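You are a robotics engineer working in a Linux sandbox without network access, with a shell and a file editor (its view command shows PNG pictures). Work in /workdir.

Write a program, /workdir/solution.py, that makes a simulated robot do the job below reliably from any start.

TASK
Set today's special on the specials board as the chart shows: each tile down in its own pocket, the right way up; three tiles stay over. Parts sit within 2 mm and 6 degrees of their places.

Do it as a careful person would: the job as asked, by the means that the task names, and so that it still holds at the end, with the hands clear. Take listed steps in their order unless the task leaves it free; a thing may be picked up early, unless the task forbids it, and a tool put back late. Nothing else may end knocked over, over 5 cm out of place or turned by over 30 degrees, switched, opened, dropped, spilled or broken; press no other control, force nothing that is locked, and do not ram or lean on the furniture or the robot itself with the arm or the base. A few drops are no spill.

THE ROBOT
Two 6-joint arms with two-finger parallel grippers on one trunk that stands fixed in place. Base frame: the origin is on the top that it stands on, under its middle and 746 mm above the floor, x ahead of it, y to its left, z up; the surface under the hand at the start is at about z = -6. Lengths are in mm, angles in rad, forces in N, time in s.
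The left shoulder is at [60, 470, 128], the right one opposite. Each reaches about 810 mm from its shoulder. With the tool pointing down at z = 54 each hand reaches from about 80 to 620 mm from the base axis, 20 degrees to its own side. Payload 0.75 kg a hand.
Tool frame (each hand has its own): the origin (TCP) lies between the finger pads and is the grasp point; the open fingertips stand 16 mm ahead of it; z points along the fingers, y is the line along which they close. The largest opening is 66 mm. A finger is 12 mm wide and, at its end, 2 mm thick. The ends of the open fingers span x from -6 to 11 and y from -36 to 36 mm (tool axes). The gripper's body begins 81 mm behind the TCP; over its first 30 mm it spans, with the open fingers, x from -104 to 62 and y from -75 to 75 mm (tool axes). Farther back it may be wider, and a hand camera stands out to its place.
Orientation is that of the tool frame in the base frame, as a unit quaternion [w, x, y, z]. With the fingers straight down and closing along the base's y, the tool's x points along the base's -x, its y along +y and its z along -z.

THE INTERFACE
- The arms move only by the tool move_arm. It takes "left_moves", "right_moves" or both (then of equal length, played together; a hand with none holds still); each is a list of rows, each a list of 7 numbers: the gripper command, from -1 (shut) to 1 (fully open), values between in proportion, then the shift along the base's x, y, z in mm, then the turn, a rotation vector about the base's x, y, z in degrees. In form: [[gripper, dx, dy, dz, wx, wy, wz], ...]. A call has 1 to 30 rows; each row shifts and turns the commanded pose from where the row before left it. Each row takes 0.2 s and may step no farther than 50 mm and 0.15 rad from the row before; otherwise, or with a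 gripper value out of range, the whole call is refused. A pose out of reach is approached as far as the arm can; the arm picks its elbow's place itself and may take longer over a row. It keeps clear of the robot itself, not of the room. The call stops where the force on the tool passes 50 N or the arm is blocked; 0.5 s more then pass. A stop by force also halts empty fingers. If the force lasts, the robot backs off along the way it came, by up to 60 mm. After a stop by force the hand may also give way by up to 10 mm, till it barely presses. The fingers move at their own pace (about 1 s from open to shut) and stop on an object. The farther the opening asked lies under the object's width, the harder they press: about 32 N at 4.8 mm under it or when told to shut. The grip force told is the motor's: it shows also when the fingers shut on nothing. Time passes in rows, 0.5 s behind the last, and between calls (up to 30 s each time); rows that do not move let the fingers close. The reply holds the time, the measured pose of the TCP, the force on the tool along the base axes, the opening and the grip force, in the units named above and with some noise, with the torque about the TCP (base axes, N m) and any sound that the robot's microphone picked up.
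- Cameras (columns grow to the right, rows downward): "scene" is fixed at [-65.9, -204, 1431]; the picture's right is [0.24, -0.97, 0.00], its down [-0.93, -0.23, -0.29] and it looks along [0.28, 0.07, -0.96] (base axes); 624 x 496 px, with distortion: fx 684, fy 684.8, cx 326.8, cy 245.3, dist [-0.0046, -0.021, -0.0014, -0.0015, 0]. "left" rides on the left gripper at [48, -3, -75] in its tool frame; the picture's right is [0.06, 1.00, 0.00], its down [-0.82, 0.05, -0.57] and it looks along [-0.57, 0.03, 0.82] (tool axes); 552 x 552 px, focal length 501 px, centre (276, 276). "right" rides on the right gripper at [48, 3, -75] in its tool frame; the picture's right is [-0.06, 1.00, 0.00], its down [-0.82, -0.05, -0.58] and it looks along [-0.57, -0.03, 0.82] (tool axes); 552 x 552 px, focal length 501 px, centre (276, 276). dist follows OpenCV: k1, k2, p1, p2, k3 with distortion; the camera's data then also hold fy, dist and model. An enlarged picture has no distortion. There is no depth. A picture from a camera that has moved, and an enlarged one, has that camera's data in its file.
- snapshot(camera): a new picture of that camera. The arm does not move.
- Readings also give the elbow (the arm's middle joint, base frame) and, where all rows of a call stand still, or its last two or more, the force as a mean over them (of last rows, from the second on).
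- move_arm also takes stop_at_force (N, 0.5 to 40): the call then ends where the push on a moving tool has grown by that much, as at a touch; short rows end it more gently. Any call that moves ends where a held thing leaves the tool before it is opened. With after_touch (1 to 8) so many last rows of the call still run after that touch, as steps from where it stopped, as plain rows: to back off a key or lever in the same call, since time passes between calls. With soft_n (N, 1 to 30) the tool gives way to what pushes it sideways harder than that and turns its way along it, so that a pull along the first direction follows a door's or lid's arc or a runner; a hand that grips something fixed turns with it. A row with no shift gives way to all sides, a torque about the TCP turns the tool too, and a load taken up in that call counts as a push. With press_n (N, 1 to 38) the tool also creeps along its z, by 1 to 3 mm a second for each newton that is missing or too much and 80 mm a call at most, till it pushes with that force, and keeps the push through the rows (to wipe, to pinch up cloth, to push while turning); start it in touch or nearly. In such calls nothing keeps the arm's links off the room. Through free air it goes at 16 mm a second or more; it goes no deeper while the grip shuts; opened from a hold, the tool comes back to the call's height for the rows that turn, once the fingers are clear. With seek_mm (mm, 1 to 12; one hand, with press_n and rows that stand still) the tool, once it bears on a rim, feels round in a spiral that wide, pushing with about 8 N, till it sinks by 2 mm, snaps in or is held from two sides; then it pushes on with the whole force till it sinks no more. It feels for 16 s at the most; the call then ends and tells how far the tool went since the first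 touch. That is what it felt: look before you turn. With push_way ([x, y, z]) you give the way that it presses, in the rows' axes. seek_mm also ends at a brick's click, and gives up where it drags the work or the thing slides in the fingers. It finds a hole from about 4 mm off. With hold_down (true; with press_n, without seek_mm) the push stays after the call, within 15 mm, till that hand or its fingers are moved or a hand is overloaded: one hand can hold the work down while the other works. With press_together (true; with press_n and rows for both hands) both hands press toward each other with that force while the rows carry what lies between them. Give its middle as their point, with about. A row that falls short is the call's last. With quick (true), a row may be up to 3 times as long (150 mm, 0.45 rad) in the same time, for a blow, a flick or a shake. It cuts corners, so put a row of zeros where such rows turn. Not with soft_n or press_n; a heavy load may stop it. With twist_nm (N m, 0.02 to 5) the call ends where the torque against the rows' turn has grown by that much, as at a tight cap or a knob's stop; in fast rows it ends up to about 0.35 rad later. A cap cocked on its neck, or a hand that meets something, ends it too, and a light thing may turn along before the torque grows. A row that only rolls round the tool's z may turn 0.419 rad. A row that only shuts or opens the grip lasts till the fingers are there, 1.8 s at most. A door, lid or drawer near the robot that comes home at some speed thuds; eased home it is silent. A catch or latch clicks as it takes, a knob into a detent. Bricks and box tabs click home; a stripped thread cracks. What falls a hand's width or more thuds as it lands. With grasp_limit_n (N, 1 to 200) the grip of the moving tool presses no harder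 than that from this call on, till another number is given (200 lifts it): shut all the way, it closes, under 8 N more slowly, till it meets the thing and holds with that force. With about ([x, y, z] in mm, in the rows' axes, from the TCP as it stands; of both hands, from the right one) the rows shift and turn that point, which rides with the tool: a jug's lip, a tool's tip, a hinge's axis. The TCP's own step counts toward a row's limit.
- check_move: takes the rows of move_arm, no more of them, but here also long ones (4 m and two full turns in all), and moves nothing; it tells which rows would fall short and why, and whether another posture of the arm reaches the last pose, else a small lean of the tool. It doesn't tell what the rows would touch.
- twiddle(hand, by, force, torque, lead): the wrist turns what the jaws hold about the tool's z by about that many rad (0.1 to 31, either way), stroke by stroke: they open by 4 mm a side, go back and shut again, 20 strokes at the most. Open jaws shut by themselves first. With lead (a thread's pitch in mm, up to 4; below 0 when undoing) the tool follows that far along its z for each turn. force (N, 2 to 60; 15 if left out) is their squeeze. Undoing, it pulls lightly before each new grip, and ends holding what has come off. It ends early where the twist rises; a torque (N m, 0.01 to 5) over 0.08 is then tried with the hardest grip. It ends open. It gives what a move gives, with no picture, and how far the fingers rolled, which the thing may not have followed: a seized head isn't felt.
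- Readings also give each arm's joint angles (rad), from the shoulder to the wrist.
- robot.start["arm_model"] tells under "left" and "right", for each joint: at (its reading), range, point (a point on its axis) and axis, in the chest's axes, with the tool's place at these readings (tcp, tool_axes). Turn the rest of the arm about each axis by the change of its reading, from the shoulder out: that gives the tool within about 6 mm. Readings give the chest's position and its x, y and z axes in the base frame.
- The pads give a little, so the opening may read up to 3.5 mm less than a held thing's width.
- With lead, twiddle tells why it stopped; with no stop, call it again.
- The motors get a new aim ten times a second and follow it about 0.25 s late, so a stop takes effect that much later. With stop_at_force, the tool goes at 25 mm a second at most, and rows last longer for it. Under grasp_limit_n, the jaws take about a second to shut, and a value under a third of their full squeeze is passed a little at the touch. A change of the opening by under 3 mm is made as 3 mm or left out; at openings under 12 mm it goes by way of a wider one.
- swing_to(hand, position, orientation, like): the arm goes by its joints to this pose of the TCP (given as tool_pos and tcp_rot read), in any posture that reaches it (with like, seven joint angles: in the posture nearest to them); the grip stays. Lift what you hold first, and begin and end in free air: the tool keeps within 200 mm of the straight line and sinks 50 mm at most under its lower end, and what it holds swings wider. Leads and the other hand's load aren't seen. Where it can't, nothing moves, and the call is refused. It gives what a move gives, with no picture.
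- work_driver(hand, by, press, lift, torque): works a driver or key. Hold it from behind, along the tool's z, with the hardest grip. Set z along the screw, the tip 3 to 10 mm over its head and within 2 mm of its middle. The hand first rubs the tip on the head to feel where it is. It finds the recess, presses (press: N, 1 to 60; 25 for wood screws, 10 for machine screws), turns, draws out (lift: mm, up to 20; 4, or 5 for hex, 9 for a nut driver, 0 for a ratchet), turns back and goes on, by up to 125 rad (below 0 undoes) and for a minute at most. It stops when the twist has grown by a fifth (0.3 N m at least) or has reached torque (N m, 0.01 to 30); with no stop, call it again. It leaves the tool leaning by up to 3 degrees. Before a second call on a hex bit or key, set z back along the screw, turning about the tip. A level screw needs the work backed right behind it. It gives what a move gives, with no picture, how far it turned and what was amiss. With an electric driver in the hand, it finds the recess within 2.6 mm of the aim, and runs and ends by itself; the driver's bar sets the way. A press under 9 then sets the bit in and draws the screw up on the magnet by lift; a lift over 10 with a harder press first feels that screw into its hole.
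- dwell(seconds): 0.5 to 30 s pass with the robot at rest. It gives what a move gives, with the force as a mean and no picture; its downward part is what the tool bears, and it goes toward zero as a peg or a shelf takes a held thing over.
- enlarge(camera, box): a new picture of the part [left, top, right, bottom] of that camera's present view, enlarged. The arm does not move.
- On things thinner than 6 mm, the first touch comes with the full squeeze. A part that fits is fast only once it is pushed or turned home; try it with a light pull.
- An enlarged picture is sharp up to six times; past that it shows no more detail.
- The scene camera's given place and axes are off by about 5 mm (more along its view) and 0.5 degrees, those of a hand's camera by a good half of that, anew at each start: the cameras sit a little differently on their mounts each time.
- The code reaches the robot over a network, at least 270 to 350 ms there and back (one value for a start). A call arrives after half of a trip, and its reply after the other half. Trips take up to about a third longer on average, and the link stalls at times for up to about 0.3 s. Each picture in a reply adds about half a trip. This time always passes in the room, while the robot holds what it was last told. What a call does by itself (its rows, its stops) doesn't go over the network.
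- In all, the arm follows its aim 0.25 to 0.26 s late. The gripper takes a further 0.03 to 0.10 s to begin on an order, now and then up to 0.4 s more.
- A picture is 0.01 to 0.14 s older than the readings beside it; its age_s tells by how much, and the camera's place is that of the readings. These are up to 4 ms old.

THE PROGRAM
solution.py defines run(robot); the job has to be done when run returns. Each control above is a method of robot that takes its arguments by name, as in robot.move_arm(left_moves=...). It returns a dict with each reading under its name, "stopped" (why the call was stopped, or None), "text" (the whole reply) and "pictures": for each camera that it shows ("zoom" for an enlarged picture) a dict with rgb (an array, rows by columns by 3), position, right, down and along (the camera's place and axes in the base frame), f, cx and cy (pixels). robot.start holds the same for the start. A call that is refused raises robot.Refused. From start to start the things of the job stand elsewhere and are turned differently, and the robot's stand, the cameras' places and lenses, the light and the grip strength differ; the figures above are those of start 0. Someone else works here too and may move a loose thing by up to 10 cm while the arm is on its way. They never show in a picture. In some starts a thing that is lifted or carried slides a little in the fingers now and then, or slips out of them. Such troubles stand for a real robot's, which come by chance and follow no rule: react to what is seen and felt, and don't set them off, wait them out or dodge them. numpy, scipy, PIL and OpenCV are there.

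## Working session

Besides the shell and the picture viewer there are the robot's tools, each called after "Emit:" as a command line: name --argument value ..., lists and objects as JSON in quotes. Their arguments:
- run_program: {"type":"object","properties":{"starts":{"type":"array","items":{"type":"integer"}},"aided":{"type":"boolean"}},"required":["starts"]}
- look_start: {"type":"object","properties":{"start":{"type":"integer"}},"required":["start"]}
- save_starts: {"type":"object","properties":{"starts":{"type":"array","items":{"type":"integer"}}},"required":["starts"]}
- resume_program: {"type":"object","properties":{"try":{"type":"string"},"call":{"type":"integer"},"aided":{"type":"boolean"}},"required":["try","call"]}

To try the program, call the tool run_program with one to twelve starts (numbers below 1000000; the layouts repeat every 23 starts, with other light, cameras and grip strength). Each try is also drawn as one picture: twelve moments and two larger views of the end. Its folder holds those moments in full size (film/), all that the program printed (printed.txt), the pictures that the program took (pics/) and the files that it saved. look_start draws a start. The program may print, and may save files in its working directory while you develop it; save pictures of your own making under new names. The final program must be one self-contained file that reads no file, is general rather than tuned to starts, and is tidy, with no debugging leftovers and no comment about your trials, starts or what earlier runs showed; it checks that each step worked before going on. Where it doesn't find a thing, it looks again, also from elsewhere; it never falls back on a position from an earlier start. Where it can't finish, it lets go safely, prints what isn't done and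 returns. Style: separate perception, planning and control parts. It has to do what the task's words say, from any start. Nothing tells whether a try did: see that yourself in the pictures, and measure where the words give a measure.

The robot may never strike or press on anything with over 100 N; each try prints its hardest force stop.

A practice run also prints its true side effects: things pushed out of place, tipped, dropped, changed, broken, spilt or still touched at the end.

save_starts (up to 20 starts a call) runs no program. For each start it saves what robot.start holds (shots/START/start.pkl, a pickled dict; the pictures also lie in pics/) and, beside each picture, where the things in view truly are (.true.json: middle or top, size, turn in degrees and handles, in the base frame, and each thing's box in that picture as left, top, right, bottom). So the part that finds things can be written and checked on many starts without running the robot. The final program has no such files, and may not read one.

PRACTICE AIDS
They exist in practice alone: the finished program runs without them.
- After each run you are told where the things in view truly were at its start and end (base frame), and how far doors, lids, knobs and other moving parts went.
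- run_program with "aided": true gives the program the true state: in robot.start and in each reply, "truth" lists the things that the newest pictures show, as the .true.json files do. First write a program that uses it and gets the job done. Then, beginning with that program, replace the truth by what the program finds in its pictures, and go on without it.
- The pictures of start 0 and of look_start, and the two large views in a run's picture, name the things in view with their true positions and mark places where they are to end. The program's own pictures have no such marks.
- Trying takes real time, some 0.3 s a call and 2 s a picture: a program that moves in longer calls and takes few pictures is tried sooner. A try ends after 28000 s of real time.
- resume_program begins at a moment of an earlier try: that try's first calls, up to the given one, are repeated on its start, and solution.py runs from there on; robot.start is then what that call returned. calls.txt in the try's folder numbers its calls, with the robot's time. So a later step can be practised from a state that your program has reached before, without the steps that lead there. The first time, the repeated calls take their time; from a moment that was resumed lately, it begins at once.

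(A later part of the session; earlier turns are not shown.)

```bash
cd /workdir && wc src/* && cat src/a_base* src/b_picture* src/c_board*
```

```text
  101   337  2840 src/a_base.py
  144   805  7070 src/b_picture.py
   99   562  4712 src/c_board.py
  338  2020 16658 src/d_tiles.py
  155   888  7567 src/e_model.py
  104   543  4760 src/f_world.py
  242  1502 12437 src/g_plan.py
  148   711  6705 src/h_arm.py
  401  1858 18593 src/i_job.py
 1732  9226 81342 total
"""Sets the tiles on the specials board as the chart shows.

Perception reads the chart and finds the board, the tiles and the fingertips in pictures.
Planning holds a self-calibrating model of each arm and chooses grasps and hand-overs.
Control moves the arms against their friction and checks every step.

Lengths are in mm and angles in rad. A pose is a 4 x 4 matrix. The frames of the board and of a
tile lie in the middle of the top face: x to the reader's right, y to the top of the text, z out.
"""
import bisect
import itertools
from collections import Counter
from contextlib import suppress
from dataclasses import dataclass, replace

import cv2
import numpy as np
from scipy.optimize import least_squares, linear_sum_assignment
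from scipy.spatial.transform import Rotation

# ======================================================================================
# Geometry
# ======================================================================================

UP = np.array([0.0, 0.0, 1.0])


def turn(vector):
    return cv2.Rodrigues(np.asarray(vector, float))[0]


def turn_vector(matrix):
    return Rotation.from_matrix(matrix).as_rotvec()


def nearest_turn(matrix):
    return Rotation.from_matrix(matrix).as_matrix()


def wrapped(angle):
    return (angle + np.pi) % (2 * np.pi) - np.pi


def pose(rotation=None, position=(0, 0, 0)):
    result = np.eye(4)
    if rotation is not None:
        result[:3, :3] = rotation
    result[:3, 3] = position
    return result


def inverse(frame):
    return pose(frame[:3, :3].T, -frame[:3, :3].T @ frame[:3, 3])


def apply(frame, points):
    return np.asarray(points, float) @ frame[:3, :3].T + frame[:3, 3]


def nudged(frame, step):
    """The frame shifted by step[:3] and turned about its own origin by step[3:]."""
    return pose(turn(step[3:]) @ frame[:3, :3], frame[:3, 3] + step[:3])


def difference(frame, origin):
    """The step that nudges origin into frame."""
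    return np.r_[frame[:3, 3] - origin[:3, 3], turn_vector(frame[:3, :3] @ origin[:3, :3].T)]


def distance(frame, other):
    return np.linalg.norm(frame[:3, 3] - other[:3, 3])


def shifted(frame, shift):
    return pose(frame[:3, :3], frame[:3, 3] + shift)


def flat_pose(position, heading):
    return pose(turn(UP * heading), position)


def heading_of(frame):
    return np.arctan2(frame[1, 0] - frame[0, 1], frame[0, 0] + frame[1, 1])


def tilt_of(frame):
    return np.arccos(np.clip(frame[2, 2], -1, 1))


def unit(vectors):
    return vectors / np.maximum(np.linalg.norm(vectors, axis=-1, keepdims=True), 1e-9)


def box_corners(low, high):
    return np.array(list(itertools.product(*zip(low, high))), float)


def rectangle(half_x, half_y, z=0.0):
    return np.array([[-half_x, half_y, z], [half_x, half_y, z],
                     [half_x, -half_y, z], [-half_x, -half_y, z]])


# ======================================================================================
# Perception: pictures
# ======================================================================================

def sample(image, pixels, outside=np.nan):
    """The image's values at pixels, an array of any shape that ends in (column, row)."""
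    pixels = np.asarray(pixels, np.float32)
    grid = pixels.reshape(-1, pixels.shape[-2], 2)
    values = cv2.remap(image, grid, None, cv2.INTER_LINEAR, borderValue=(outside,) * 3)
    return values.reshape(pixels.shape[:-1] + image.shape[2:])


class Picture:
    """An undistorted picture with its camera's pose in the base frame."""

    def __init__(self, data):
        self.matrix = np.array([[data["f"], 0, data["cx"] - 0.5],
                                [0, data.get("fy", data["f"]), data["cy"] - 0.5], [0, 0, 1]])
        rgb = np.ascontiguousarray(data["rgb"])
        if data.get("dist") is not None and np.any(data["dist"]):
            rgb = cv2.undistort(rgb, self.matrix, np.asarray(data["dist"], float))
        self.rgb = rgb.astype(np.float32)
        self.grey = cv2.cvtColor(self.rgb, cv2.COLOR_RGB2GRAY)
        self.focal = data["f"]
        axes = np.column_stack([data["right"], data["down"], data["along"]])
        self.camera = pose(nearest_turn(axes), data["position"])
        self.fingers = []

    @property
    def eye(self):
        return self.camera[:3, 3]

    def project(self, points):
        local = (np.asarray(points, float) - self.eye) @ self.camera[:3, :3]
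        local[..., 2] = np.maximum(local[..., 2], 1.0)
        return (local @ self.matrix[:2].T) / local[..., 2:]

    def shows(self, points):
        pixels = self.project(points)
        return ((pixels > 3) & (pixels < np.subtract(self.grey.shape[::-1], 4))).all()

    def rays(self, pixels):
        pixels = np.asarray(pixels, float)
        full = np.concatenate([pixels, np.ones(pixels.shape[:-1] + (1,))], axis=-1)
        return unit(full @ np.linalg.inv(self.matrix).T @ self.camera[:3, :3].T)

    def at_height(self, pixels, height):
        rays = self.rays(pixels)
        return self.eye + rays * (height - self.eye[2]) / np.minimum(rays[..., 2:], -1e-3)

    def scale_at(self, points):
        """Pixels per mm."""
        return self.focal / np.maximum((np.asarray(points) - self.eye) @ self.camera[:3, 2], 1.0)

    def hidden_by(self, solids):
        """The pixels behind the fingers or behind convex solids, each given by its corners."""
        mask = np.zeros(self.grey.shape, np.uint8)
        for corners in (*self.fingers, *solids):
            if ((corners - self.eye) @ self.camera[:3, 2]).min() > 1:
                cv2.fillConvexPoly(mask, cv2.convexHull(np.round(self.project(corners)).astype(np.int32)), 1)
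        return mask > 0


LIGHTNESS, WARMTH, GREENNESS, ANY_COLOUR = range(4)


def colour_layers(rgb):
    """Lightness, warmth (wood against slate) and greenness, all free of the exposure."""
    red, green, blue = np.moveaxis(np.log(rgb + 12.0), -1, 0)
    return np.stack([(red + 2 * green + blue) / 4, red - blue, green - red], axis=-1)


def find_edges(picture, layers, points, tangents, rises, layer_of, reach):
    """Looks up to reach (mm) across each edge: which are in view, which found, where, and across."""
    pixels = picture.project(points)
    tangent = picture.project(points + tangents) - pixels
    normal = unit(tangent[:, ::-1] * [1, -1])
    scale = np.sum((picture.project(points + rises) - pixels) * normal, axis=1)
    normal *= np.sign(scale)[:, None]
    span = np.clip(abs(scale) * reach, 3.0, 60.0)[:, None]
    offsets = np.arange(-int(span.max()) - 2, int(span.max()) + 3)
    lines = (pixels[:, None, None] + normal[:, None, None] * offsets[:, None]
             + tangent[:, None, None] * np.linspace(-2, 2, 5)[:, None, None])
    slopes = np.gradient(sample(layers, lines).mean(axis=1), axis=1)
    slopes = np.concatenate([slopes, np.linalg.norm(slopes, axis=2, keepdims=True)], axis=2)
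    each = np.arange(len(points))
    slope = slopes[each, :, layer_of]
    in_view = np.isfinite(slope[:, abs(offsets) <= 3]).all(axis=1)
    peaks = (slope > np.roll(slope, 1, axis=1)) & (slope >= np.roll(slope, -1, axis=1)) & (abs(offsets) <= span)
    slope = np.nan_to_num(slope)
    at = np.argmax(slope * peaks * (1 - 0.6 * (offsets / span) ** 2), axis=1)
    before, peak, after = (slope[each, at + k] for k in (-1, 0, 1))
    found = in_view & peaks[each, at] & (peak > 0.02)
    offset = offsets[at] + 0.5 * (after - before) / np.maximum(2 * peak - before - after, 1e-6)
    return in_view, found, pixels + normal * offset[:, None], normal


def pixel_jacobian(picture, points, origin):
    """How the points' pixels move as their frame, at origin, is nudged: n x 2 x 6."""
    rotation = picture.camera[:3, :3]
    local = (points - picture.eye) @ rotation
    depth = np.maximum(local[:, 2], 1.0)[:, None, None]
    shift = (rotation.T[:2] - local[:, :2, None] / depth * rotation.T[2]) * picture.focal / depth
    return np.concatenate([shift, np.cross((points - origin)[:, None], shift)], axis=2)


@dataclass
class Fit:
    frame: np.ndarray
    in_view: int              # how many of the thing's edge points the picture should show
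    count: int                # how many of them it shows in their places

    @property
    def support(self):
        return self.count / max(self.in_view, 1)


def fit_edges(picture, layers, edges_from, guess, spread, reaches):
    """Refines a thing's pose on its edges; spread tells per axis how far the guess may be off.

    edges_from(eye) lists (point, tangent, way in which the layer rises, layer, weight).
    """
    prior = np.diag(1 / np.square(spread))
    frame = guess
    for reach in reaches:
        points, tangents, rises, layer_of, weights = map(np.array, zip(*edges_from(apply(inverse(frame), picture.eye))))
        in_view, found, pixels, normal = find_edges(picture, layers, apply(frame, points), tangents @ frame[:3, :3].T,
                                                    rises @ frame[:3, :3].T, layer_of, reach)
        if found.sum() < 8:
            return Fit(guess, int(in_view.sum()), 0)
        points, pixels, normal, weights = points[found], pixels[found], normal[found], weights[found]
        scale = picture.scale_at(apply(frame, points))
        noise = 1.0 + 0.25 * scale
        for tolerance in np.array([1.0, 0.6, 0.4, 0.25, 0.2, 0.2]) * reach:
            world = apply(frame, points)
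            miss = np.sum((pixels - picture.project(world)) * normal, axis=1)
            slopes = np.einsum("ni,nij->nj", normal, pixel_jacobian(picture, world, frame[:3, 3]))
            weight = weights / (noise * (1 + (miss / np.maximum(tolerance * scale, 1.0)) ** 2)) ** 2
            information = slopes.T @ (slopes * weight[:, None])
            pull = slopes.T @ (weight * miss) + prior @ difference(guess, frame)
            frame = nudged(frame, np.linalg.solve(information + prior, pull))
    return Fit(frame, int(in_view.sum()), int(np.sum(abs(miss) < noise)))


# ======================================================================================
# Perception: the board
# ======================================================================================

ROWS, COLUMNS = 3, 6
CELLS = list(itertools.product(range(ROWS), range(COLUMNS)))
BOARD_HALF = (135.0, 128.0)
BOARD_HEIGHT = 20.0
SLATE_HALF = (123.5, 116.6)       # inside the wooden frame
FRAME_RISE = 0.8
HEADER_Y = 79.3
POCKET_PITCH = (40.0, 62.0)
TOP_ROW_Y = 42.1
POCKET_HALF = (17.5, 21.3)
POCKET_DEPTH = 4.1
CHAMFER = 1.55


def pocket_middle(cell):
    return np.array([(cell[1] - (COLUMNS - 1) / 2) * POCKET_PITCH[0],
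                     TOP_ROW_Y - cell[0] * POCKET_PITCH[1], 0.0])


def board_pattern(step):
    """A top view of the empty board in colour layers, step mm to the pixel."""
    x, y = np.meshgrid(*(np.arange(step / 2 - half, half, step) for half in BOARD_HALF))
    rgb = np.empty(x.shape + (3,), np.float32)
    rgb[:] = (135, 95, 60)
    inside = (abs(x) < SLATE_HALF[0]) & (abs(y) < SLATE_HALF[1])
    rgb[inside] = (55, 56, 58)
    rgb[inside & (y > HEADER_Y)] = (45, 85, 68)
    rgb[(abs(x) < 90) & (abs(y - 98) < 12)] = (95, 120, 100)
    for cell in CELLS:
        middle = pocket_middle(cell)
        rgb[(abs(x - middle[0]) < POCKET_HALF[0]) & (abs(y - middle[1]) < POCKET_HALF[1])] = (90, 93, 97)
    return colour_layers(rgb), np.array([x[0, 0], y[0, 0]])


def search_board(picture, around, reach, sweep, solids=(), step=3.0):
    """The level pose within reach and sweep of a guess that looks most like the board."""
    pattern, corner = board_pattern(step)
    pattern = cv2.GaussianBlur(pattern, (0, 0), 1.0)
    pattern -= cv2.GaussianBlur(pattern, (0, 0), 8.0)
    layers = colour_layers(cv2.GaussianBlur(picture.rgb, (0, 0), max(
        0.5, 0.4 * step * float(picture.scale_at(around[:3, 3]).clip(0, 4)))))
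    layers[picture.hidden_by(solids)] = np.nan
    x, y = (np.arange(corner[axis] - reach, reach - corner[axis], step) for axis in (0, 1))
    grid = np.stack([*np.meshgrid(x, y), np.zeros((len(y), len(x)))], axis=-1)
    best_score, best = -1.0, None
    for angle in np.linspace(-sweep, sweep, 2 * int(sweep / 0.04) + 1):
        frame = flat_pose(around[:3, 3], heading_of(around) + angle)
        view = sample(layers, picture.project(apply(frame, grid)))
        seen = np.isfinite(view).astype(np.float32)
        view = np.nan_to_num(view)
        fine, broad = (cv2.GaussianBlur(view, (0, 0), blur)
                       / (cv2.GaussianBlur(seen, (0, 0), blur) + 1e-3) for blur in (1.0, 8.0))
        view = np.clip(fine - broad, -0.35, 0.35) * seen
        scores = cv2.matchTemplate(view, pattern, cv2.TM_CCORR) / np.sum(pattern ** 2)
        row, column = np.unravel_index(scores.argmax(), scores.shape)
        if scores[row, column] > best_score:
            best_score = scores[row, column]
            best = frame @ pose(position=[x[column] - corner[0], y[row] - corner[1], 0])
    return best


def board_edges(eye, filled):
    """The edges of the empty pockets, the frame and the header, as seen from the eye."""
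    edges = []

    def add(middle, outward, steps, offsets, layer, sign):
        """Of a wall's steps (outset, height) the one that shows innermost makes the edge."""
        along = np.cross(UP, outward)
        across = (eye - middle) @ outward
        outset, height = min(steps, key=lambda step: (step[0] - across) / max(eye[2] - step[1], 1.0))
        edges.extend((middle + outward * outset + UP * height + along * offset,
                      along, outward * sign, layer, 1.0) for offset in offsets)

    for axis, sign in itertools.product((0, 1), (-1, 1)):
        outward = np.eye(3)[axis] * sign
        half = POCKET_HALF[axis]
        wall = [(half, -POCKET_DEPTH), (half, -CHAMFER), (half + CHAMFER, 0.0)]
        for cell in CELLS:
            if cell not in filled:
                add(pocket_middle(cell), outward, wall,
                    np.linspace(-0.7, 0.7, 5) * POCKET_HALF[1 - axis], LIGHTNESS, -1)
        wall = [(SLATE_HALF[axis], 0.0), (SLATE_HALF[axis], FRAME_RISE)]
        add(np.zeros(3), outward, wall, np.linspace(-108, 108, 37), WARMTH, 1)
    add(np.zeros(3), np.eye(3)[1], [(HEADER_Y, 0.0)], np.linspace(-115, 115, 39), GREENNESS, 1)
    return edges


def fit_board(picture, guess, spread, filled=(), solids=(), reach=14.0):
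    """Refines the board's pose, leaving out the filled pockets and what the solids hide."""
    layers = colour_layers(cv2.GaussianBlur(picture.rgb, (0, 0), 1.0))
    layers[picture.hidden_by(solids)] = np.nan
    return fit_edges(picture, layers, lambda eye: board_edges(eye, filled), guess, spread,
                     np.geomspace(reach, 1.5, 5))
```

```bash
cd /workdir && cat src/d_tiles* src/e_model* src/f_world*
```

```text
# ======================================================================================
# Perception: the chart and the tiles
# ======================================================================================

TILE = np.array([34.0, 42.0, 17.0])
TILE_ROUNDING = 1.0
BAR_HALF, BAR_Y = (11.4, 1.2), -14.8          # the bar under each glyph tells the right way up
FACE_SIZE = (58, 74)                          # pixels of a face's patch
FACE_MAP = np.array([[0.5, 0, -14.25], [0, -0.5, 18.25], [0, 0, 1]])     # from these to mm
CHART_PITCH = np.array([37.5, 51.3])          # on the scale on which its tiles have their true size
CHART_FRAME = (-25.0, 212.8, -135.0, 58.0)
CHART_SHEET = (-75.0, 263.0, -142.0, 92.0)
INK_LEVELS = (0.5, 0.6, 0.4, 0.7, 0.3, 0.8, 0.24, 0.19, 0.15, 0.11)       # from dark to bright
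MISMATCH_LIMIT = 0.5


def blobs(mask):
    """Area, middle and second moments of each connected patch of a mask."""
    count, labels, stats, middles = cv2.connectedComponentsWithStats(mask.astype(np.uint8))
    owner = labels[rows, columns]
    offsets = np.column_stack([columns, rows]) - middles[owner]
    area = stats[:, cv2.CC_STAT_AREA].astype(float)
    moments = np.stack([np.bincount(owner, offsets[:, i] * offsets[:, j], count)
                        for i in (0, 1) for j in (0, 1)], axis=1).reshape(-1, 2, 2)
    keep = (area >= 12) & (np.arange(count) > 0)
    return area[keep], middles[keep], moments[keep] / area[keep, None, None] + np.eye(2) / 12


def find_marks(picture):
    """Bars with a glyph beside them, as (light ink?, [bar's left end, right end, glyph's middle])."""
    green = cv2.GaussianBlur(picture.rgb[..., 1], (0, 0), 0.7)
    marks = []
    levels = np.interp(INK_LEVELS, (0, 1), np.percentile(green, [1, 99.8]))
    for light, level in itertools.product((False, True), levels):
        area, middles, moments = blobs((green > level) == light)
        spreads, axes = np.linalg.eigh(moments)
        width, length = np.sqrt(12 * spreads).T
        is_bar = (length > 2.8 * width) & (length < 25 * width) & (area > 0.8 * length * width)
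        for bar in np.nonzero(is_bar & (length > 9))[0]:
            offsets = middles - middles[bar]
            along = axes[bar, :, 1]
            across = offsets @ [along[1], -along[0]]
            near = ((abs(across) > 2.5 * width[bar]) & (abs(across) < 12 * width[bar])
                    & (abs(offsets @ along) < abs(across) + 0.1 * length[bar])
                    & (area > 0.9 * area[bar]) & (area < 10 * area[bar]))
            for glyph in np.nonzero(near)[0]:
                half = along * np.sign(across[glyph]) * length[bar] / 2
                mark = np.array([middles[bar] - half, middles[bar] + half, middles[glyph]])
                if not any(light == other_light and abs(mark - other).max() < 0.07 * length[bar]
                           for other_light, other in marks):
                    marks.append((light, mark))
    return marks


def plane_grid(xs, ys):
    return np.stack(np.meshgrid(xs, ys), axis=-1).astype(float)


def mapped(homography, points):
    points = np.asarray(points, float)
    return cv2.perspectiveTransform(points.reshape(1, -1, 2), homography).reshape(points.shape)


def mark_map(mark, glyph_middle):
    """The map from a face's own mm to the picture that its mark implies."""
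    own = np.float32([[-BAR_HALF[0], BAR_Y], [BAR_HALF[0], BAR_Y], glyph_middle])
    return np.vstack([cv2.getAffineTransform(own, np.float32(mark)), [0, 0, 1]])


def chart_middle(cell):
    return CHART_PITCH * [cell[1], -cell[0]]


def chart_lattice(marks):
    """The largest set of marks that stand in rows and columns, as {(row, column): mark}."""
    maps = [mark_map(mark, (-0.8, 3.6)) for _, mark in marks]
    bars = np.array([mark[:2] for _, mark in marks])
    ends = np.array([[-BAR_HALF[0], BAR_Y], [BAR_HALF[0], BAR_Y]])
    largest = {}
    for seed in range(len(marks)):
        cells, queue = {(0, 0): seed}, [(0, 0)]
        for cell in queue:
            local = mapped(np.linalg.inv(maps[cells[cell]]), bars)
            for step in ((0, 1), (0, -1), (1, 0), (-1, 0), (0, 2), (0, -2)):
                miss = abs(local - ends - chart_middle(step)).max(axis=(1, 2))
                other = (cell[0] + step[0], cell[1] + step[1])
                if miss.min() < 9 and other not in cells and len(cells) < len(CELLS):
                    cells[other] = int(miss.argmin())
                    queue.append(other)
        largest = max(largest, cells, key=len)
    return {cell: marks[index][1] for cell, index in largest.items()}


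@dataclass(eq=False)
class Glyph:
    light: bool
    ink: np.ndarray
    middle: np.ndarray


@dataclass(eq=False)
class Face:
    glyph: Glyph              # None for a tile that the chart doesn't show
    mismatch: float
    homography: np.ndarray


@dataclass
class Chart:
    cells: dict               # (row, column): Glyph, for the pockets that get a tile
    eye: np.ndarray
    sheet: np.ndarray         # its corners as seen from the eye, true but for their distance

    @property
    def glyphs(self):
        return list(dict.fromkeys(self.cells.values()))

    def corners(self, table_height):
        """The sheet's corners, lower ones first, given that it stands on the table."""
        return self.eye + self.sheet * (table_height - self.eye[2]) / self.sheet[:2, 2].mean()


def face_ink(picture, homography, light):
    """A face's patch, from 0 (ground) to 1 (ink); None if it has no contrast or is cut off."""
    fine = plane_grid(*(np.arange(2 * size) / 2 - 0.25 for size in FACE_SIZE))
    patch = sample(picture.rgb, mapped(homography @ FACE_MAP, fine))
    patch = cv2.GaussianBlur(cv2.resize(patch, FACE_SIZE, interpolation=cv2.INTER_AREA), (0, 0), 0.9)
    if not np.isfinite(patch).all():
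        return None
    red, green = np.median(patch, axis=(0, 1))[:2]
    if light != (red > 1.35 * green):
        return None
    shading = cv2.morphologyEx(patch[..., 0], cv2.MORPH_OPEN if light else cv2.MORPH_CLOSE, np.ones((19, 19)))
    even = patch[..., 1] / (cv2.GaussianBlur(shading, (0, 0), 2.0) + 1)
    ground, ink = np.percentile(even, [30, 96] if light else [70, 4])
    if abs(ink - ground) < 0.25 * max(ink, ground) or shading.min() < 0.3 * np.median(shading):
        return None
    return np.clip((even - ground) / (ink - ground), 0, 1).astype(np.float32)


def mismatch(ink, other):
    """The worst local difference of two patches: near 1 where one has a stroke that the other lacks."""
    def excess(first, second):
        return cv2.GaussianBlur(first - cv2.dilate(second, np.ones((3, 3))), (0, 0), 1.0)[2:-2, 2:-2].max()
    return max(excess(ink, other), excess(other, ink))


def lying_map(picture, mark, glyph_middle):
    """The map that a mark implies, with the perspective of a face that lies about level."""
    level = picture.matrix @ picture.camera[:3, :3].T @ np.diag([1.0, 1.0, -1.0])
    flat = mapped(np.linalg.inv(level), mark)
    if glyph_middle is None:
        glyph_middle, flat[2] = (0, BAR_Y + 2 * BAR_HALF[0]), flat[:2].mean(axis=0) + (flat[1] - flat[0])[::-1] * [-1, 1]
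    return level @ mark_map(flat, glyph_middle)


def match_glyph(picture, mark, glyph):
    """The marked face, if it bears this glyph."""
    homography = lying_map(picture, mark, glyph.middle)
    ink = face_ink(picture, homography, glyph.light)
    if ink is None or cv2.matchTemplate(ink, glyph.ink, cv2.TM_CCOEFF_NORMED)[0, 0] < 0.5:
        return None
    criteria = (cv2.TERM_CRITERIA_COUNT | cv2.TERM_CRITERIA_EPS, 20, 1e-4)
    try:
        warp = cv2.findTransformECC(glyph.ink, ink, np.eye(3, dtype=np.float32),
                                    cv2.MOTION_HOMOGRAPHY, criteria, None, 5)[1]
    except cv2.error:
        warp = np.eye(3)
    aligned = homography @ FACE_MAP @ warp @ np.linalg.inv(FACE_MAP)
    ink = face_ink(picture, aligned, glyph.light)
    if ink is None or mismatch(ink, glyph.ink) > MISMATCH_LIMIT:
        return None
    return Face(glyph, mismatch(ink, glyph.ink), aligned)


def match_stranger(picture, mark, light):
    """The marked face, if it looks like that of any level tile: ink in the middle of an even ground."""
    homography = lying_map(picture, mark, None)
    ink = face_ink(picture, homography, light)
    if ink is None or ink[8:58].mean() < 0.12:
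        return None
    strips = [plane_grid([-13], range(-6, 12)), plane_grid([13], range(-6, 12)),
              plane_grid(range(-9, 9), [-11.5])]
    colours = [np.median(sample(picture.rgb, mapped(homography, strip)), axis=(0, 1)) + 12 for strip in strips]
    unevenness = (np.max(colours, axis=0) / np.min(colours, axis=0)).max()
    return Face(None, unevenness, homography) if unevenness < 1.3 else None


def chart_map(picture, lattice):
    """The map from the chart's mm to the picture that lays its frame on warm colour, and its marks."""
    left, right, bottom, top = CHART_FRAME
    ring = np.vstack([plane_grid([left, right], np.linspace(bottom, top, 12)).reshape(-1, 2),
                      plane_grid(np.linspace(left, right, 12), [bottom, top]).reshape(-1, 2)])
    warmth = colour_layers(cv2.GaussianBlur(picture.rgb, (0, 0), 1.0))[..., 1].copy()
    corners = {(row - up, column - back) for row, column in lattice for up, back in CELLS}
    windows = [{(down, on): lattice[row + down, column + on] for down, on in CELLS
                if (row + down, column + on) in lattice} for row, column in corners]
    options = []
    for window in windows:
        if len(window) == max(map(len, windows)) > COLUMNS:
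            own = np.array([chart_middle(cell) + [0, BAR_Y] for cell in window])
            seen = np.array([mark[:2].mean(axis=0) for mark in window.values()])
            homography = cv2.findHomography(own, seen, cv2.RANSAC, 3.0)[0]
            if homography is not None:
                options.append((sample(warmth, mapped(homography, ring), 0).mean(), homography, window))
    return max(options, key=lambda option: option[0])[1:] if options else (None, {})


def shows_gap(picture, homography):
    """Whether a cell of the chart is an even grey field, lighter than the slate around it."""
    field = sample(picture.grey, mapped(homography, plane_grid(np.arange(-12, 12), np.arange(-16, 16))))
    field = field.reshape(4, 8, 3, 8).mean(axis=(1, 3))
    slate = np.median(sample(picture.grey, mapped(homography, plane_grid(np.arange(-12, 12), [-25.5, 24]))))
    return field.min() > 1.2 * slate and field.max() < 1.3 * field.min()


def plane_poses(picture, homography, corners):
    """The two poses of a plane that explain its map into the picture, the better one first."""
    _, turns, shifts, _ = cv2.solvePnPGeneric(corners, mapped(homography, corners[:, :2]), picture.matrix,
                                              None, flags=cv2.SOLVEPNP_IPPE)
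    return [picture.camera @ pose(turn(vector), shift.ravel()) for vector, shift in zip(turns, shifts)
            if np.isfinite(vector).all() and np.isfinite(shift).all()]


def read_chart(picture):
    """The chart, if every one of its cells can be read in the picture."""
    marks = find_marks(picture)
    homography, marked = chart_map(picture, chart_lattice(marks)) if marks else (None, {})
    if homography is None:
        return None
    hidden = picture.hidden_by([]).astype(np.float32)
    cells = {}
    for cell in CELLS:
        x, y = chart_middle(cell)
        to_picture = homography @ np.array([[1, 0, x], [0, 1, y], [0, 0, 1]])
        if sample(hidden, mapped(to_picture, plane_grid(range(-15, 16, 3), range(-18, 19, 3))), 1).any():
            return None
        if shows_gap(picture, to_picture):
            continue
        if cell not in marked:
            return None
        light = face_ink(picture, to_picture, True) is not None
        ink = face_ink(picture, to_picture, light)
        if ink is None or ink[:, [0, -1]].max() > 0.7:
            return None
        area, middles, _ = blobs(ink > 0.5)
        glyph = Glyph(light, ink, mapped(FACE_MAP, middles[area.argmax()]))
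        cells[cell] = next((known for known in cells.values()
                            if known.light == light and mismatch(ink, known.ink) < 0.3), glyph)
    left, right, bottom, top = CHART_SHEET
    corners = np.array([[left, bottom, 0], [right, bottom, 0], [right, top, 0], [left, top, 0]])
    frames = plane_poses(picture, homography, corners)
    return Chart(cells, picture.eye, apply(frames[0], corners) - picture.eye) if frames else None


def find_faces(picture, glyphs, solids=()):
    """All tile faces in the picture but those on or behind the solids."""
    hidden = picture.hidden_by(solids)
    faces = []
    for light, mark in find_marks(picture):
        if not hidden[int(mark[2, 1]), int(mark[2, 0])] and picture.rays(mark)[:, 2].max() < -0.2:
            faces += [match_glyph(picture, mark, glyph) for glyph in glyphs if glyph.light == light]
            faces.append(match_stranger(picture, mark, light))
    distinct = []
    for face in sorted(filter(None, faces), key=lambda face: face.mismatch):
        middle = mapped(face.homography, [0, 0])
        if all(np.linalg.norm(mapped(np.linalg.inv(other.homography), middle)) > 30 for other in distinct):
            distinct.append(face)
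    return distinct


def level_pose(picture, face, height):
    """The pose of a face that is taken to lie level at a height."""
    middle, left, right = picture.at_height(mapped(face.homography, [[0, 0], [-10, 0], [10, 0]]), height)
    return flat_pose(middle, np.arctan2(*(right - left)[1::-1]))


def level_scale(picture, face, height):
    """How large the face is against a tile's, if it lies level at this height."""
    left, right = picture.at_height(mapped(face.homography, [[-10, 0], [10, 0]]), height)
    return np.linalg.norm(right - left) / 20


def tile_corners(frame, margin=0.0):
    return apply(frame, box_corners(-TILE * [0.5, 0.5, 1] - margin, TILE * [0.5, 0.5, 0] + margin))


def misfit(frame, other):
    """How far a tile's corners in one pose lie from those in another, at the most along any axis."""
    return abs(tile_corners(frame) - tile_corners(other)).max()


def tile_edges(eye):
    """The outline of a tile, the creases between its visible faces and the edges of its bar."""
    edges = []
    axes = np.eye(3)
    half = TILE / 2 - TILE_ROUNDING
    for axis, first, second in itertools.product(range(3), (-1, 1), (-1, 1)):
        normals = np.array([axes[axis - 1] * first, axes[axis - 2] * second])
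        middle = normals.sum(axis=0) * half - UP * TILE[2] / 2
        view = unit((eye - middle) * (1 - axes[axis]))
        widths = (normals @ view) * TILE[[axis - 2, axis - 1]]
        across = np.cross(axes[axis], view)
        if widths.max() < 0 or 0 < widths.min() < 2 or abs(unit(eye - middle)[axis]) > 0.96:
            continue
        if widths.min() > 0:
            outward, weight = unit(normals.sum(axis=0)), 0.3
        else:
            outward, weight = across * np.sign(across @ normals.sum(axis=0)), 1.0
        edges.extend((middle + outward * TILE_ROUNDING + axes[axis] * offset, axes[axis] / 2, across, ANY_COLOUR, weight)
                     for offset in np.linspace(2.5 - half[axis], half[axis] - 2.5, int(half[axis] * 0.8)))
    for sign in (-1, 1):
        edges.extend((np.array([x, BAR_Y + sign * BAR_HALF[1], 0]), axes[0] / 2, axes[1] * sign, 1, 0.1)
                     for x in np.linspace(-9, 9, 7))
        edges.append((np.array([sign * BAR_HALF[0], BAR_Y, 0]), axes[1] / 4, axes[0] * sign, 1, 2.0))
    return edges


def face_poses(picture, face):
    """The poses that a face may have, from its map alone."""
    frames = plane_poses(picture, face.homography, rectangle(11, 15))
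    frames += [level_pose(picture, face, frame[2, 3]) for frame in frames[:1]]
    return [frame for frame in frames if tilt_of(frame) < 1.2]


def measure_tile(picture, glyph, guesses, held=False):
    """A tile's pose from a close picture, or None; of fits that are about as good, the most level one."""
    layers = cv2.GaussianBlur(picture.rgb, (0, 0), 1.0) / (-100 if glyph.light else 100)
    if not held:
        layers[picture.hidden_by([])] = np.nan
    fits = [fit_edges(picture, layers, tile_edges, guess, [15] * 3 + [0.3] * 3, np.geomspace(reach, 1.0, 4))
            for guess in guesses if picture.shows(apply(guess, rectangle(*TILE[:2] / 2)))
            for reach in (3.0, 1.4)]
    best = max((fit for fit in fits if fit.support > 0.6 and fit.count > 35),
               key=lambda fit: fit.support - 0.6 * min(tilt_of(fit.frame), 0.15), default=None)
    return best and best.frame

# ======================================================================================
# Planning: the arms' geometry
# ======================================================================================

JOINTS = [0, 1, 3, 4, 5, 6]                   # those of the seven readings that move
DOWN = np.diag([-1.0, 1.0, -1.0])
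WRIST = np.array([0.0, 0.0, -200.0])          # in the tool frame
FINGERTIP = np.array([3.7, 0.0, 16.2])
WRIST_REACH = 600.0
OPEN = 66.0
ERROR_SPREAD = np.array([0.02] * 3 + [0.06] * 3 + [3.0] * 3 + [0.006] * 3)    # joints, camera mount


class ArmModel:
    """An arm's kinematics, with the errors of its joint readings and of its camera's mount."""

    def __init__(self, start, side):
        data = start["arm_model"][side]
        chest = pose(np.transpose(start["chest axes"]), start["chest position"])
        self.side = side
        self.at, self.limits = (np.array(data[key])[JOINTS] for key in ("at", "range"))
        self.points = apply(chest, data["point"])[JOINTS]
        self.axes = unit(np.array(data["axis"])[JOINTS] @ chest[:3, :3].T)
        self.shoulder = self.points[1]
        self.outward = np.sign(self.shoulder[1])
        self.start_tool = chest @ pose(nearest_turn(np.transpose(data["tool_axes"])), data["tcp"])
        self.told_mount = inverse(self.start_tool) @ Picture(start["pictures"][side]).camera
        self.errors = np.zeros(len(ERROR_SPREAD))

    @property
    def mount(self):
        return nudged(self.told_mount, self.errors[6:])

    def bearing(self, point):
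        return np.arctan2(point[1] - self.shoulder[1], point[0] - self.shoulder[0])

    def roll(self, tool):
        """About how far the wrist is rolled from its middle at this pose."""
        return wrapped(heading_of(tool[:3, :3] @ DOWN) - self.bearing(apply(tool, WRIST)))

    def from_foot(self, frame):
        """The level way from the arm's foot to a pose, and its length."""
        offset = (frame[:3, 3] - self.shoulder) * [1, 1, 0]
        return unit(offset), np.linalg.norm(offset)

    def chain(self, joints):
        """The tool's pose as the robot tells it, and its Jacobian."""
        frame, points, axes = np.eye(4), [], []
        for point, axis, angle in zip(self.points, self.axes, joints - self.at):
            points.append(apply(frame, point))
            axes.append(frame[:3, :3] @ axis)
            rotation = turn(axis * angle)
            frame = frame @ pose(rotation, point - rotation @ point)
        frame = frame @ self.start_tool
        return frame, np.hstack([np.cross(axes, frame[:3, 3] - points), axes]).T

    def tool(self, joints):
        """Where the tool truly is at these readings."""
        return self.chain(joints + self.errors[:6])[0]

    def place_camera(self, picture, joints, gap):
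        """Tells a hand's picture where its camera and the fingers truly were."""
        tool = self.tool(joints)
        picture.camera = tool @ self.mount
        picture.fingers = [apply(tool, finger) for finger in finger_solids(gap)]

    def told_joints(self, frame, seed):
        """The readings near seed at which the robot tells this pose of the tool, if there are any."""
        joints = np.array(seed, float)
        for _ in range(25):
            tool, jacobian = self.chain(joints)
            step = np.linalg.lstsq(jacobian, difference(frame, tool), rcond=None)[0]
            joints += step / max(1.0, abs(step).max() / 0.5)
            if abs(step).max() < 1e-3:
                return joints
        return None

    def joints_for(self, frame, seed=None, spare=0.0):
        """The readings that truly put the tool there, if the arm can with spare mm to go."""
        wrist = apply(frame, WRIST)
        if np.linalg.norm(wrist - self.shoulder) > WRIST_REACH - spare:
            return None
        if seed is None:
            seed = [-self.outward * self.bearing(wrist), 0.2, 1.5, 0.0, 1.5, self.outward * self.roll(frame)]
        joints = self.told_joints(frame, seed + self.errors[:6])
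        if joints is None:
            return None
        joints = joints - self.errors[:6]
        room = np.minimum(joints - self.limits[:, 0], self.limits[:, 1] - joints).min()
        return joints if room > 0.03 + 0.005 * spare and joints[4] > 0.25 else None

    def line(self, start, goal):
        """Joints that take the tool straight from one posture to another, or None."""
        ends = [self.tool(joints)[:3, 3] for joints in (start, goal)]
        count = int(max(np.linalg.norm(ends[1] - ends[0]) / 30, abs(goal - start).max() / 0.11)) + 2
        path = [self.joints_for(pose(self.tool(seed)[:3, :3], position), seed)
                for seed, position in zip(np.linspace(start, goal, count)[1:], np.linspace(*ends, count)[1:])]
        return None if any(joints is None for joints in path) else path


def finger_solids(gap):
    """The corners of both fingers in the tool frame, with a little to spare."""
    finger = np.vstack([box_corners([-2.5, -0.5, 16], [10, 3, 17]), box_corners([-16, -0.5, -61], [29, 16, -60])])
    return [(finger + [0, gap / 2, 0]) * [1, side, 1] for side in (-1, 1)]


def finger_points(gap):
    """Points on the outsides of the fingers' ends."""
    return np.array([[FINGERTIP[0] + x * (5.1 + 0.2 * back), side * (gap / 2 + 2 + 0.13 * back), FINGERTIP[2] - back]
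                     for x in (-1, 0, 1) for side in (-1, 1) for back in (0, 10, 20, 30)])


def calibrate(models, sightings, board):
    """Sets the models' errors so that all sightings (model, joints, board in the camera's frame)
    show one level board. Returns that board and the sightings that agree with it."""
    def placed(values):
        for model, errors in zip(models, values[4:].reshape(len(models), -1)):
            model.errors = errors * ERROR_SPREAD
        return flat_pose(board[:3, 3] + 30 * values[:3], heading_of(board) + 0.03 * values[3])

    def misses(values, chosen):
        frame = placed(values)
        return np.array([difference(model.tool(joints) @ model.mount @ seen, frame)
                         for model, joints, seen in chosen]) / [0.5, 0.5, 0.5, 0.003, 0.003, 0.0015]

    values, chosen = np.zeros(4 + len(models) * len(ERROR_SPREAD)), sightings
    for tolerance in (30.0, 10.0, 6.0):
        if chosen:
            values = least_squares(lambda trial: np.r_[misses(trial, chosen).ravel(), trial], values,
                                   loss="soft_l1", f_scale=tolerance / 3, max_nfev=10).x
            worst = abs(misses(values, sightings)).max(axis=1)
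            chosen = list(itertools.compress(sightings, worst < tolerance))
    return placed(values), chosen


def calibrate_on_views(models, views, board):
    """Calibrates on views (model, picture, joints) of the board; returns it, or None if too few show it.

    Each round's models tell better where to look for the board, so more of the slanting views join in.
    """
    for _ in range(3):
        sightings = []
        for model, picture, joints in views:
            model.place_camera(picture, joints, OPEN)
            fit = fit_board(picture, search_board(picture, board, 60, 0.12), [30] * 3 + [0.1] * 3)
            if fit.support > 0.8 and fit.count > 40:
                sightings.append((model, joints, inverse(picture.camera) @ fit.frame))
        board, sightings = calibrate(models, sightings, board)
        if len(sightings) == len(views):
            break
    if all(sum(sighting[0] is model for sighting in sightings) >= 4 for model in models):
        return board
    calibrate(models, [], board)
    return None

# ======================================================================================
# Planning: what is known of the work
# ======================================================================================

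@dataclass(eq=False)
class Tile:
    glyph: Glyph
    frame: np.ndarray
    exact: bool               # measured from close by, not just taken to lie level


def is_down(frame, seat):
    """Whether a tile lies in its seat with no corner up on the pocket's rim."""
    corners = rectangle(*TILE[:2] / 2)
    miss = apply(inverse(seat) @ frame, corners) - corners
    return abs(miss).max() < POCKET_DEPTH and miss[:, 2].max() < POCKET_DEPTH / 2


class World:
    def __init__(self, board):
        self.board = board
        self.chart = None
        self.loose = []
        self.seated = set()

    @property
    def table(self):
        return self.board[2, 3] - BOARD_HEIGHT

    @property
    def open_cells(self):
        return [cell for cell in self.chart.cells if cell not in self.seated]

    def seat(self, cell, board=None):
        """The pose of a tile that is down in this pocket."""
        board = self.board if board is None else board
        return board @ pose(position=pocket_middle(cell) + UP * (TILE[2] - POCKET_DEPTH))

    def over_board(self, frame, margin=0.0):
        return (abs(apply(inverse(self.board), frame[:3, 3])[:2]) < np.add(BOARD_HALF, margin)).all()

    def tile_frames(self, but=None):
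        return [tile.frame for tile in self.loose if tile is not but] + list(map(self.seat, self.seated))

    def tile_solids(self, but=None):
        return [tile_corners(frame, 1.0) for frame in self.tile_frames(but)]

    def tiles_in(self, picture):
        """The tiles in a picture but those known to be seated, measured where they are close enough."""
        tiles = []
        for face in find_faces(picture, self.chart.glyphs, [self.chart.corners(self.table)]):
            frame = level_pose(picture, face, self.seat(CELLS[0])[2, 3])
            if any(distance(self.seat(cell), frame) < (9 if face.glyph else 20) for cell in self.seated
                   if face.glyph in (None, self.chart.cells[cell])):
                continue
            if not self.over_board(frame):
                frame = level_pose(picture, face, self.table + 1.4 * TILE[2])
            near = face.glyph and np.linalg.norm(frame[:3, 3] - picture.eye) < 260
            measured = measure_tile(picture, face.glyph, face_poses(picture, face)) if near else None
            if measured is not None:
                tiles.append(Tile(face.glyph, measured, True))
            elif abs(level_scale(picture, face, frame[2, 3]) - 1) < (0.3 if face.glyph else 0.15):
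                tiles.append(Tile(face.glyph, frame, False))
        return tiles

    def note(self, picture):
        """Brings the list of loose tiles up to date, and returns those in the picture."""
        seen = self.tiles_in(picture)
        for tile in seen:
            rivals = [other for other in self.loose if other not in seen
                      and distance(other.frame, tile.frame) < (30 if other.glyph is tile.glyph else 20)]
            if tile.glyph or not rivals:
                self.loose = [other for other in self.loose if other not in rivals] + [tile]
        return seen

    def cells_shown_set(self, picture):
        """The cells whose tiles a picture from above shows in their places."""
        height = self.seat(CELLS[0])[2, 3]
        return {cell for face in find_faces(picture, self.chart.glyphs)
                for cell, glyph in self.chart.cells.items()
                if face.glyph is glyph and misfit(level_pose(picture, face, height), self.seat(cell)) < 3}

    def count(self, cell):
        """How many tiles with this cell's glyph are known, loose or seated."""
        glyphs = [tile.glyph for tile in self.loose] + [self.chart.cells[other] for other in self.seated]
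        return glyphs.count(self.chart.cells[cell])

    def forget(self, tile):
        self.loose = [other for other in self.loose if other is not tile]

    def board_in(self, picture, guess, doubt=1.0, solids=()):
        """The board's pose in a picture, within a few times doubt (mm) of the guess.

        It is the guess itself where too little of the board is in view, and None if it lies elsewhere.
        """
        spread = [doubt, doubt, 0.7, 0.004, 0.004, 0.005 * doubt]
        fit = fit_board(picture, guess, spread, self.seated, [*self.tile_solids(), *solids], 3 + doubt)
        if fit.support > 0.65:
            return fit.frame
        return guess if fit.in_view < 16 else None

    def is_seated(self, tile, cell, board):
        return tile.glyph is self.chart.cells[cell] and is_down(tile.frame, self.seat(cell, board))
```

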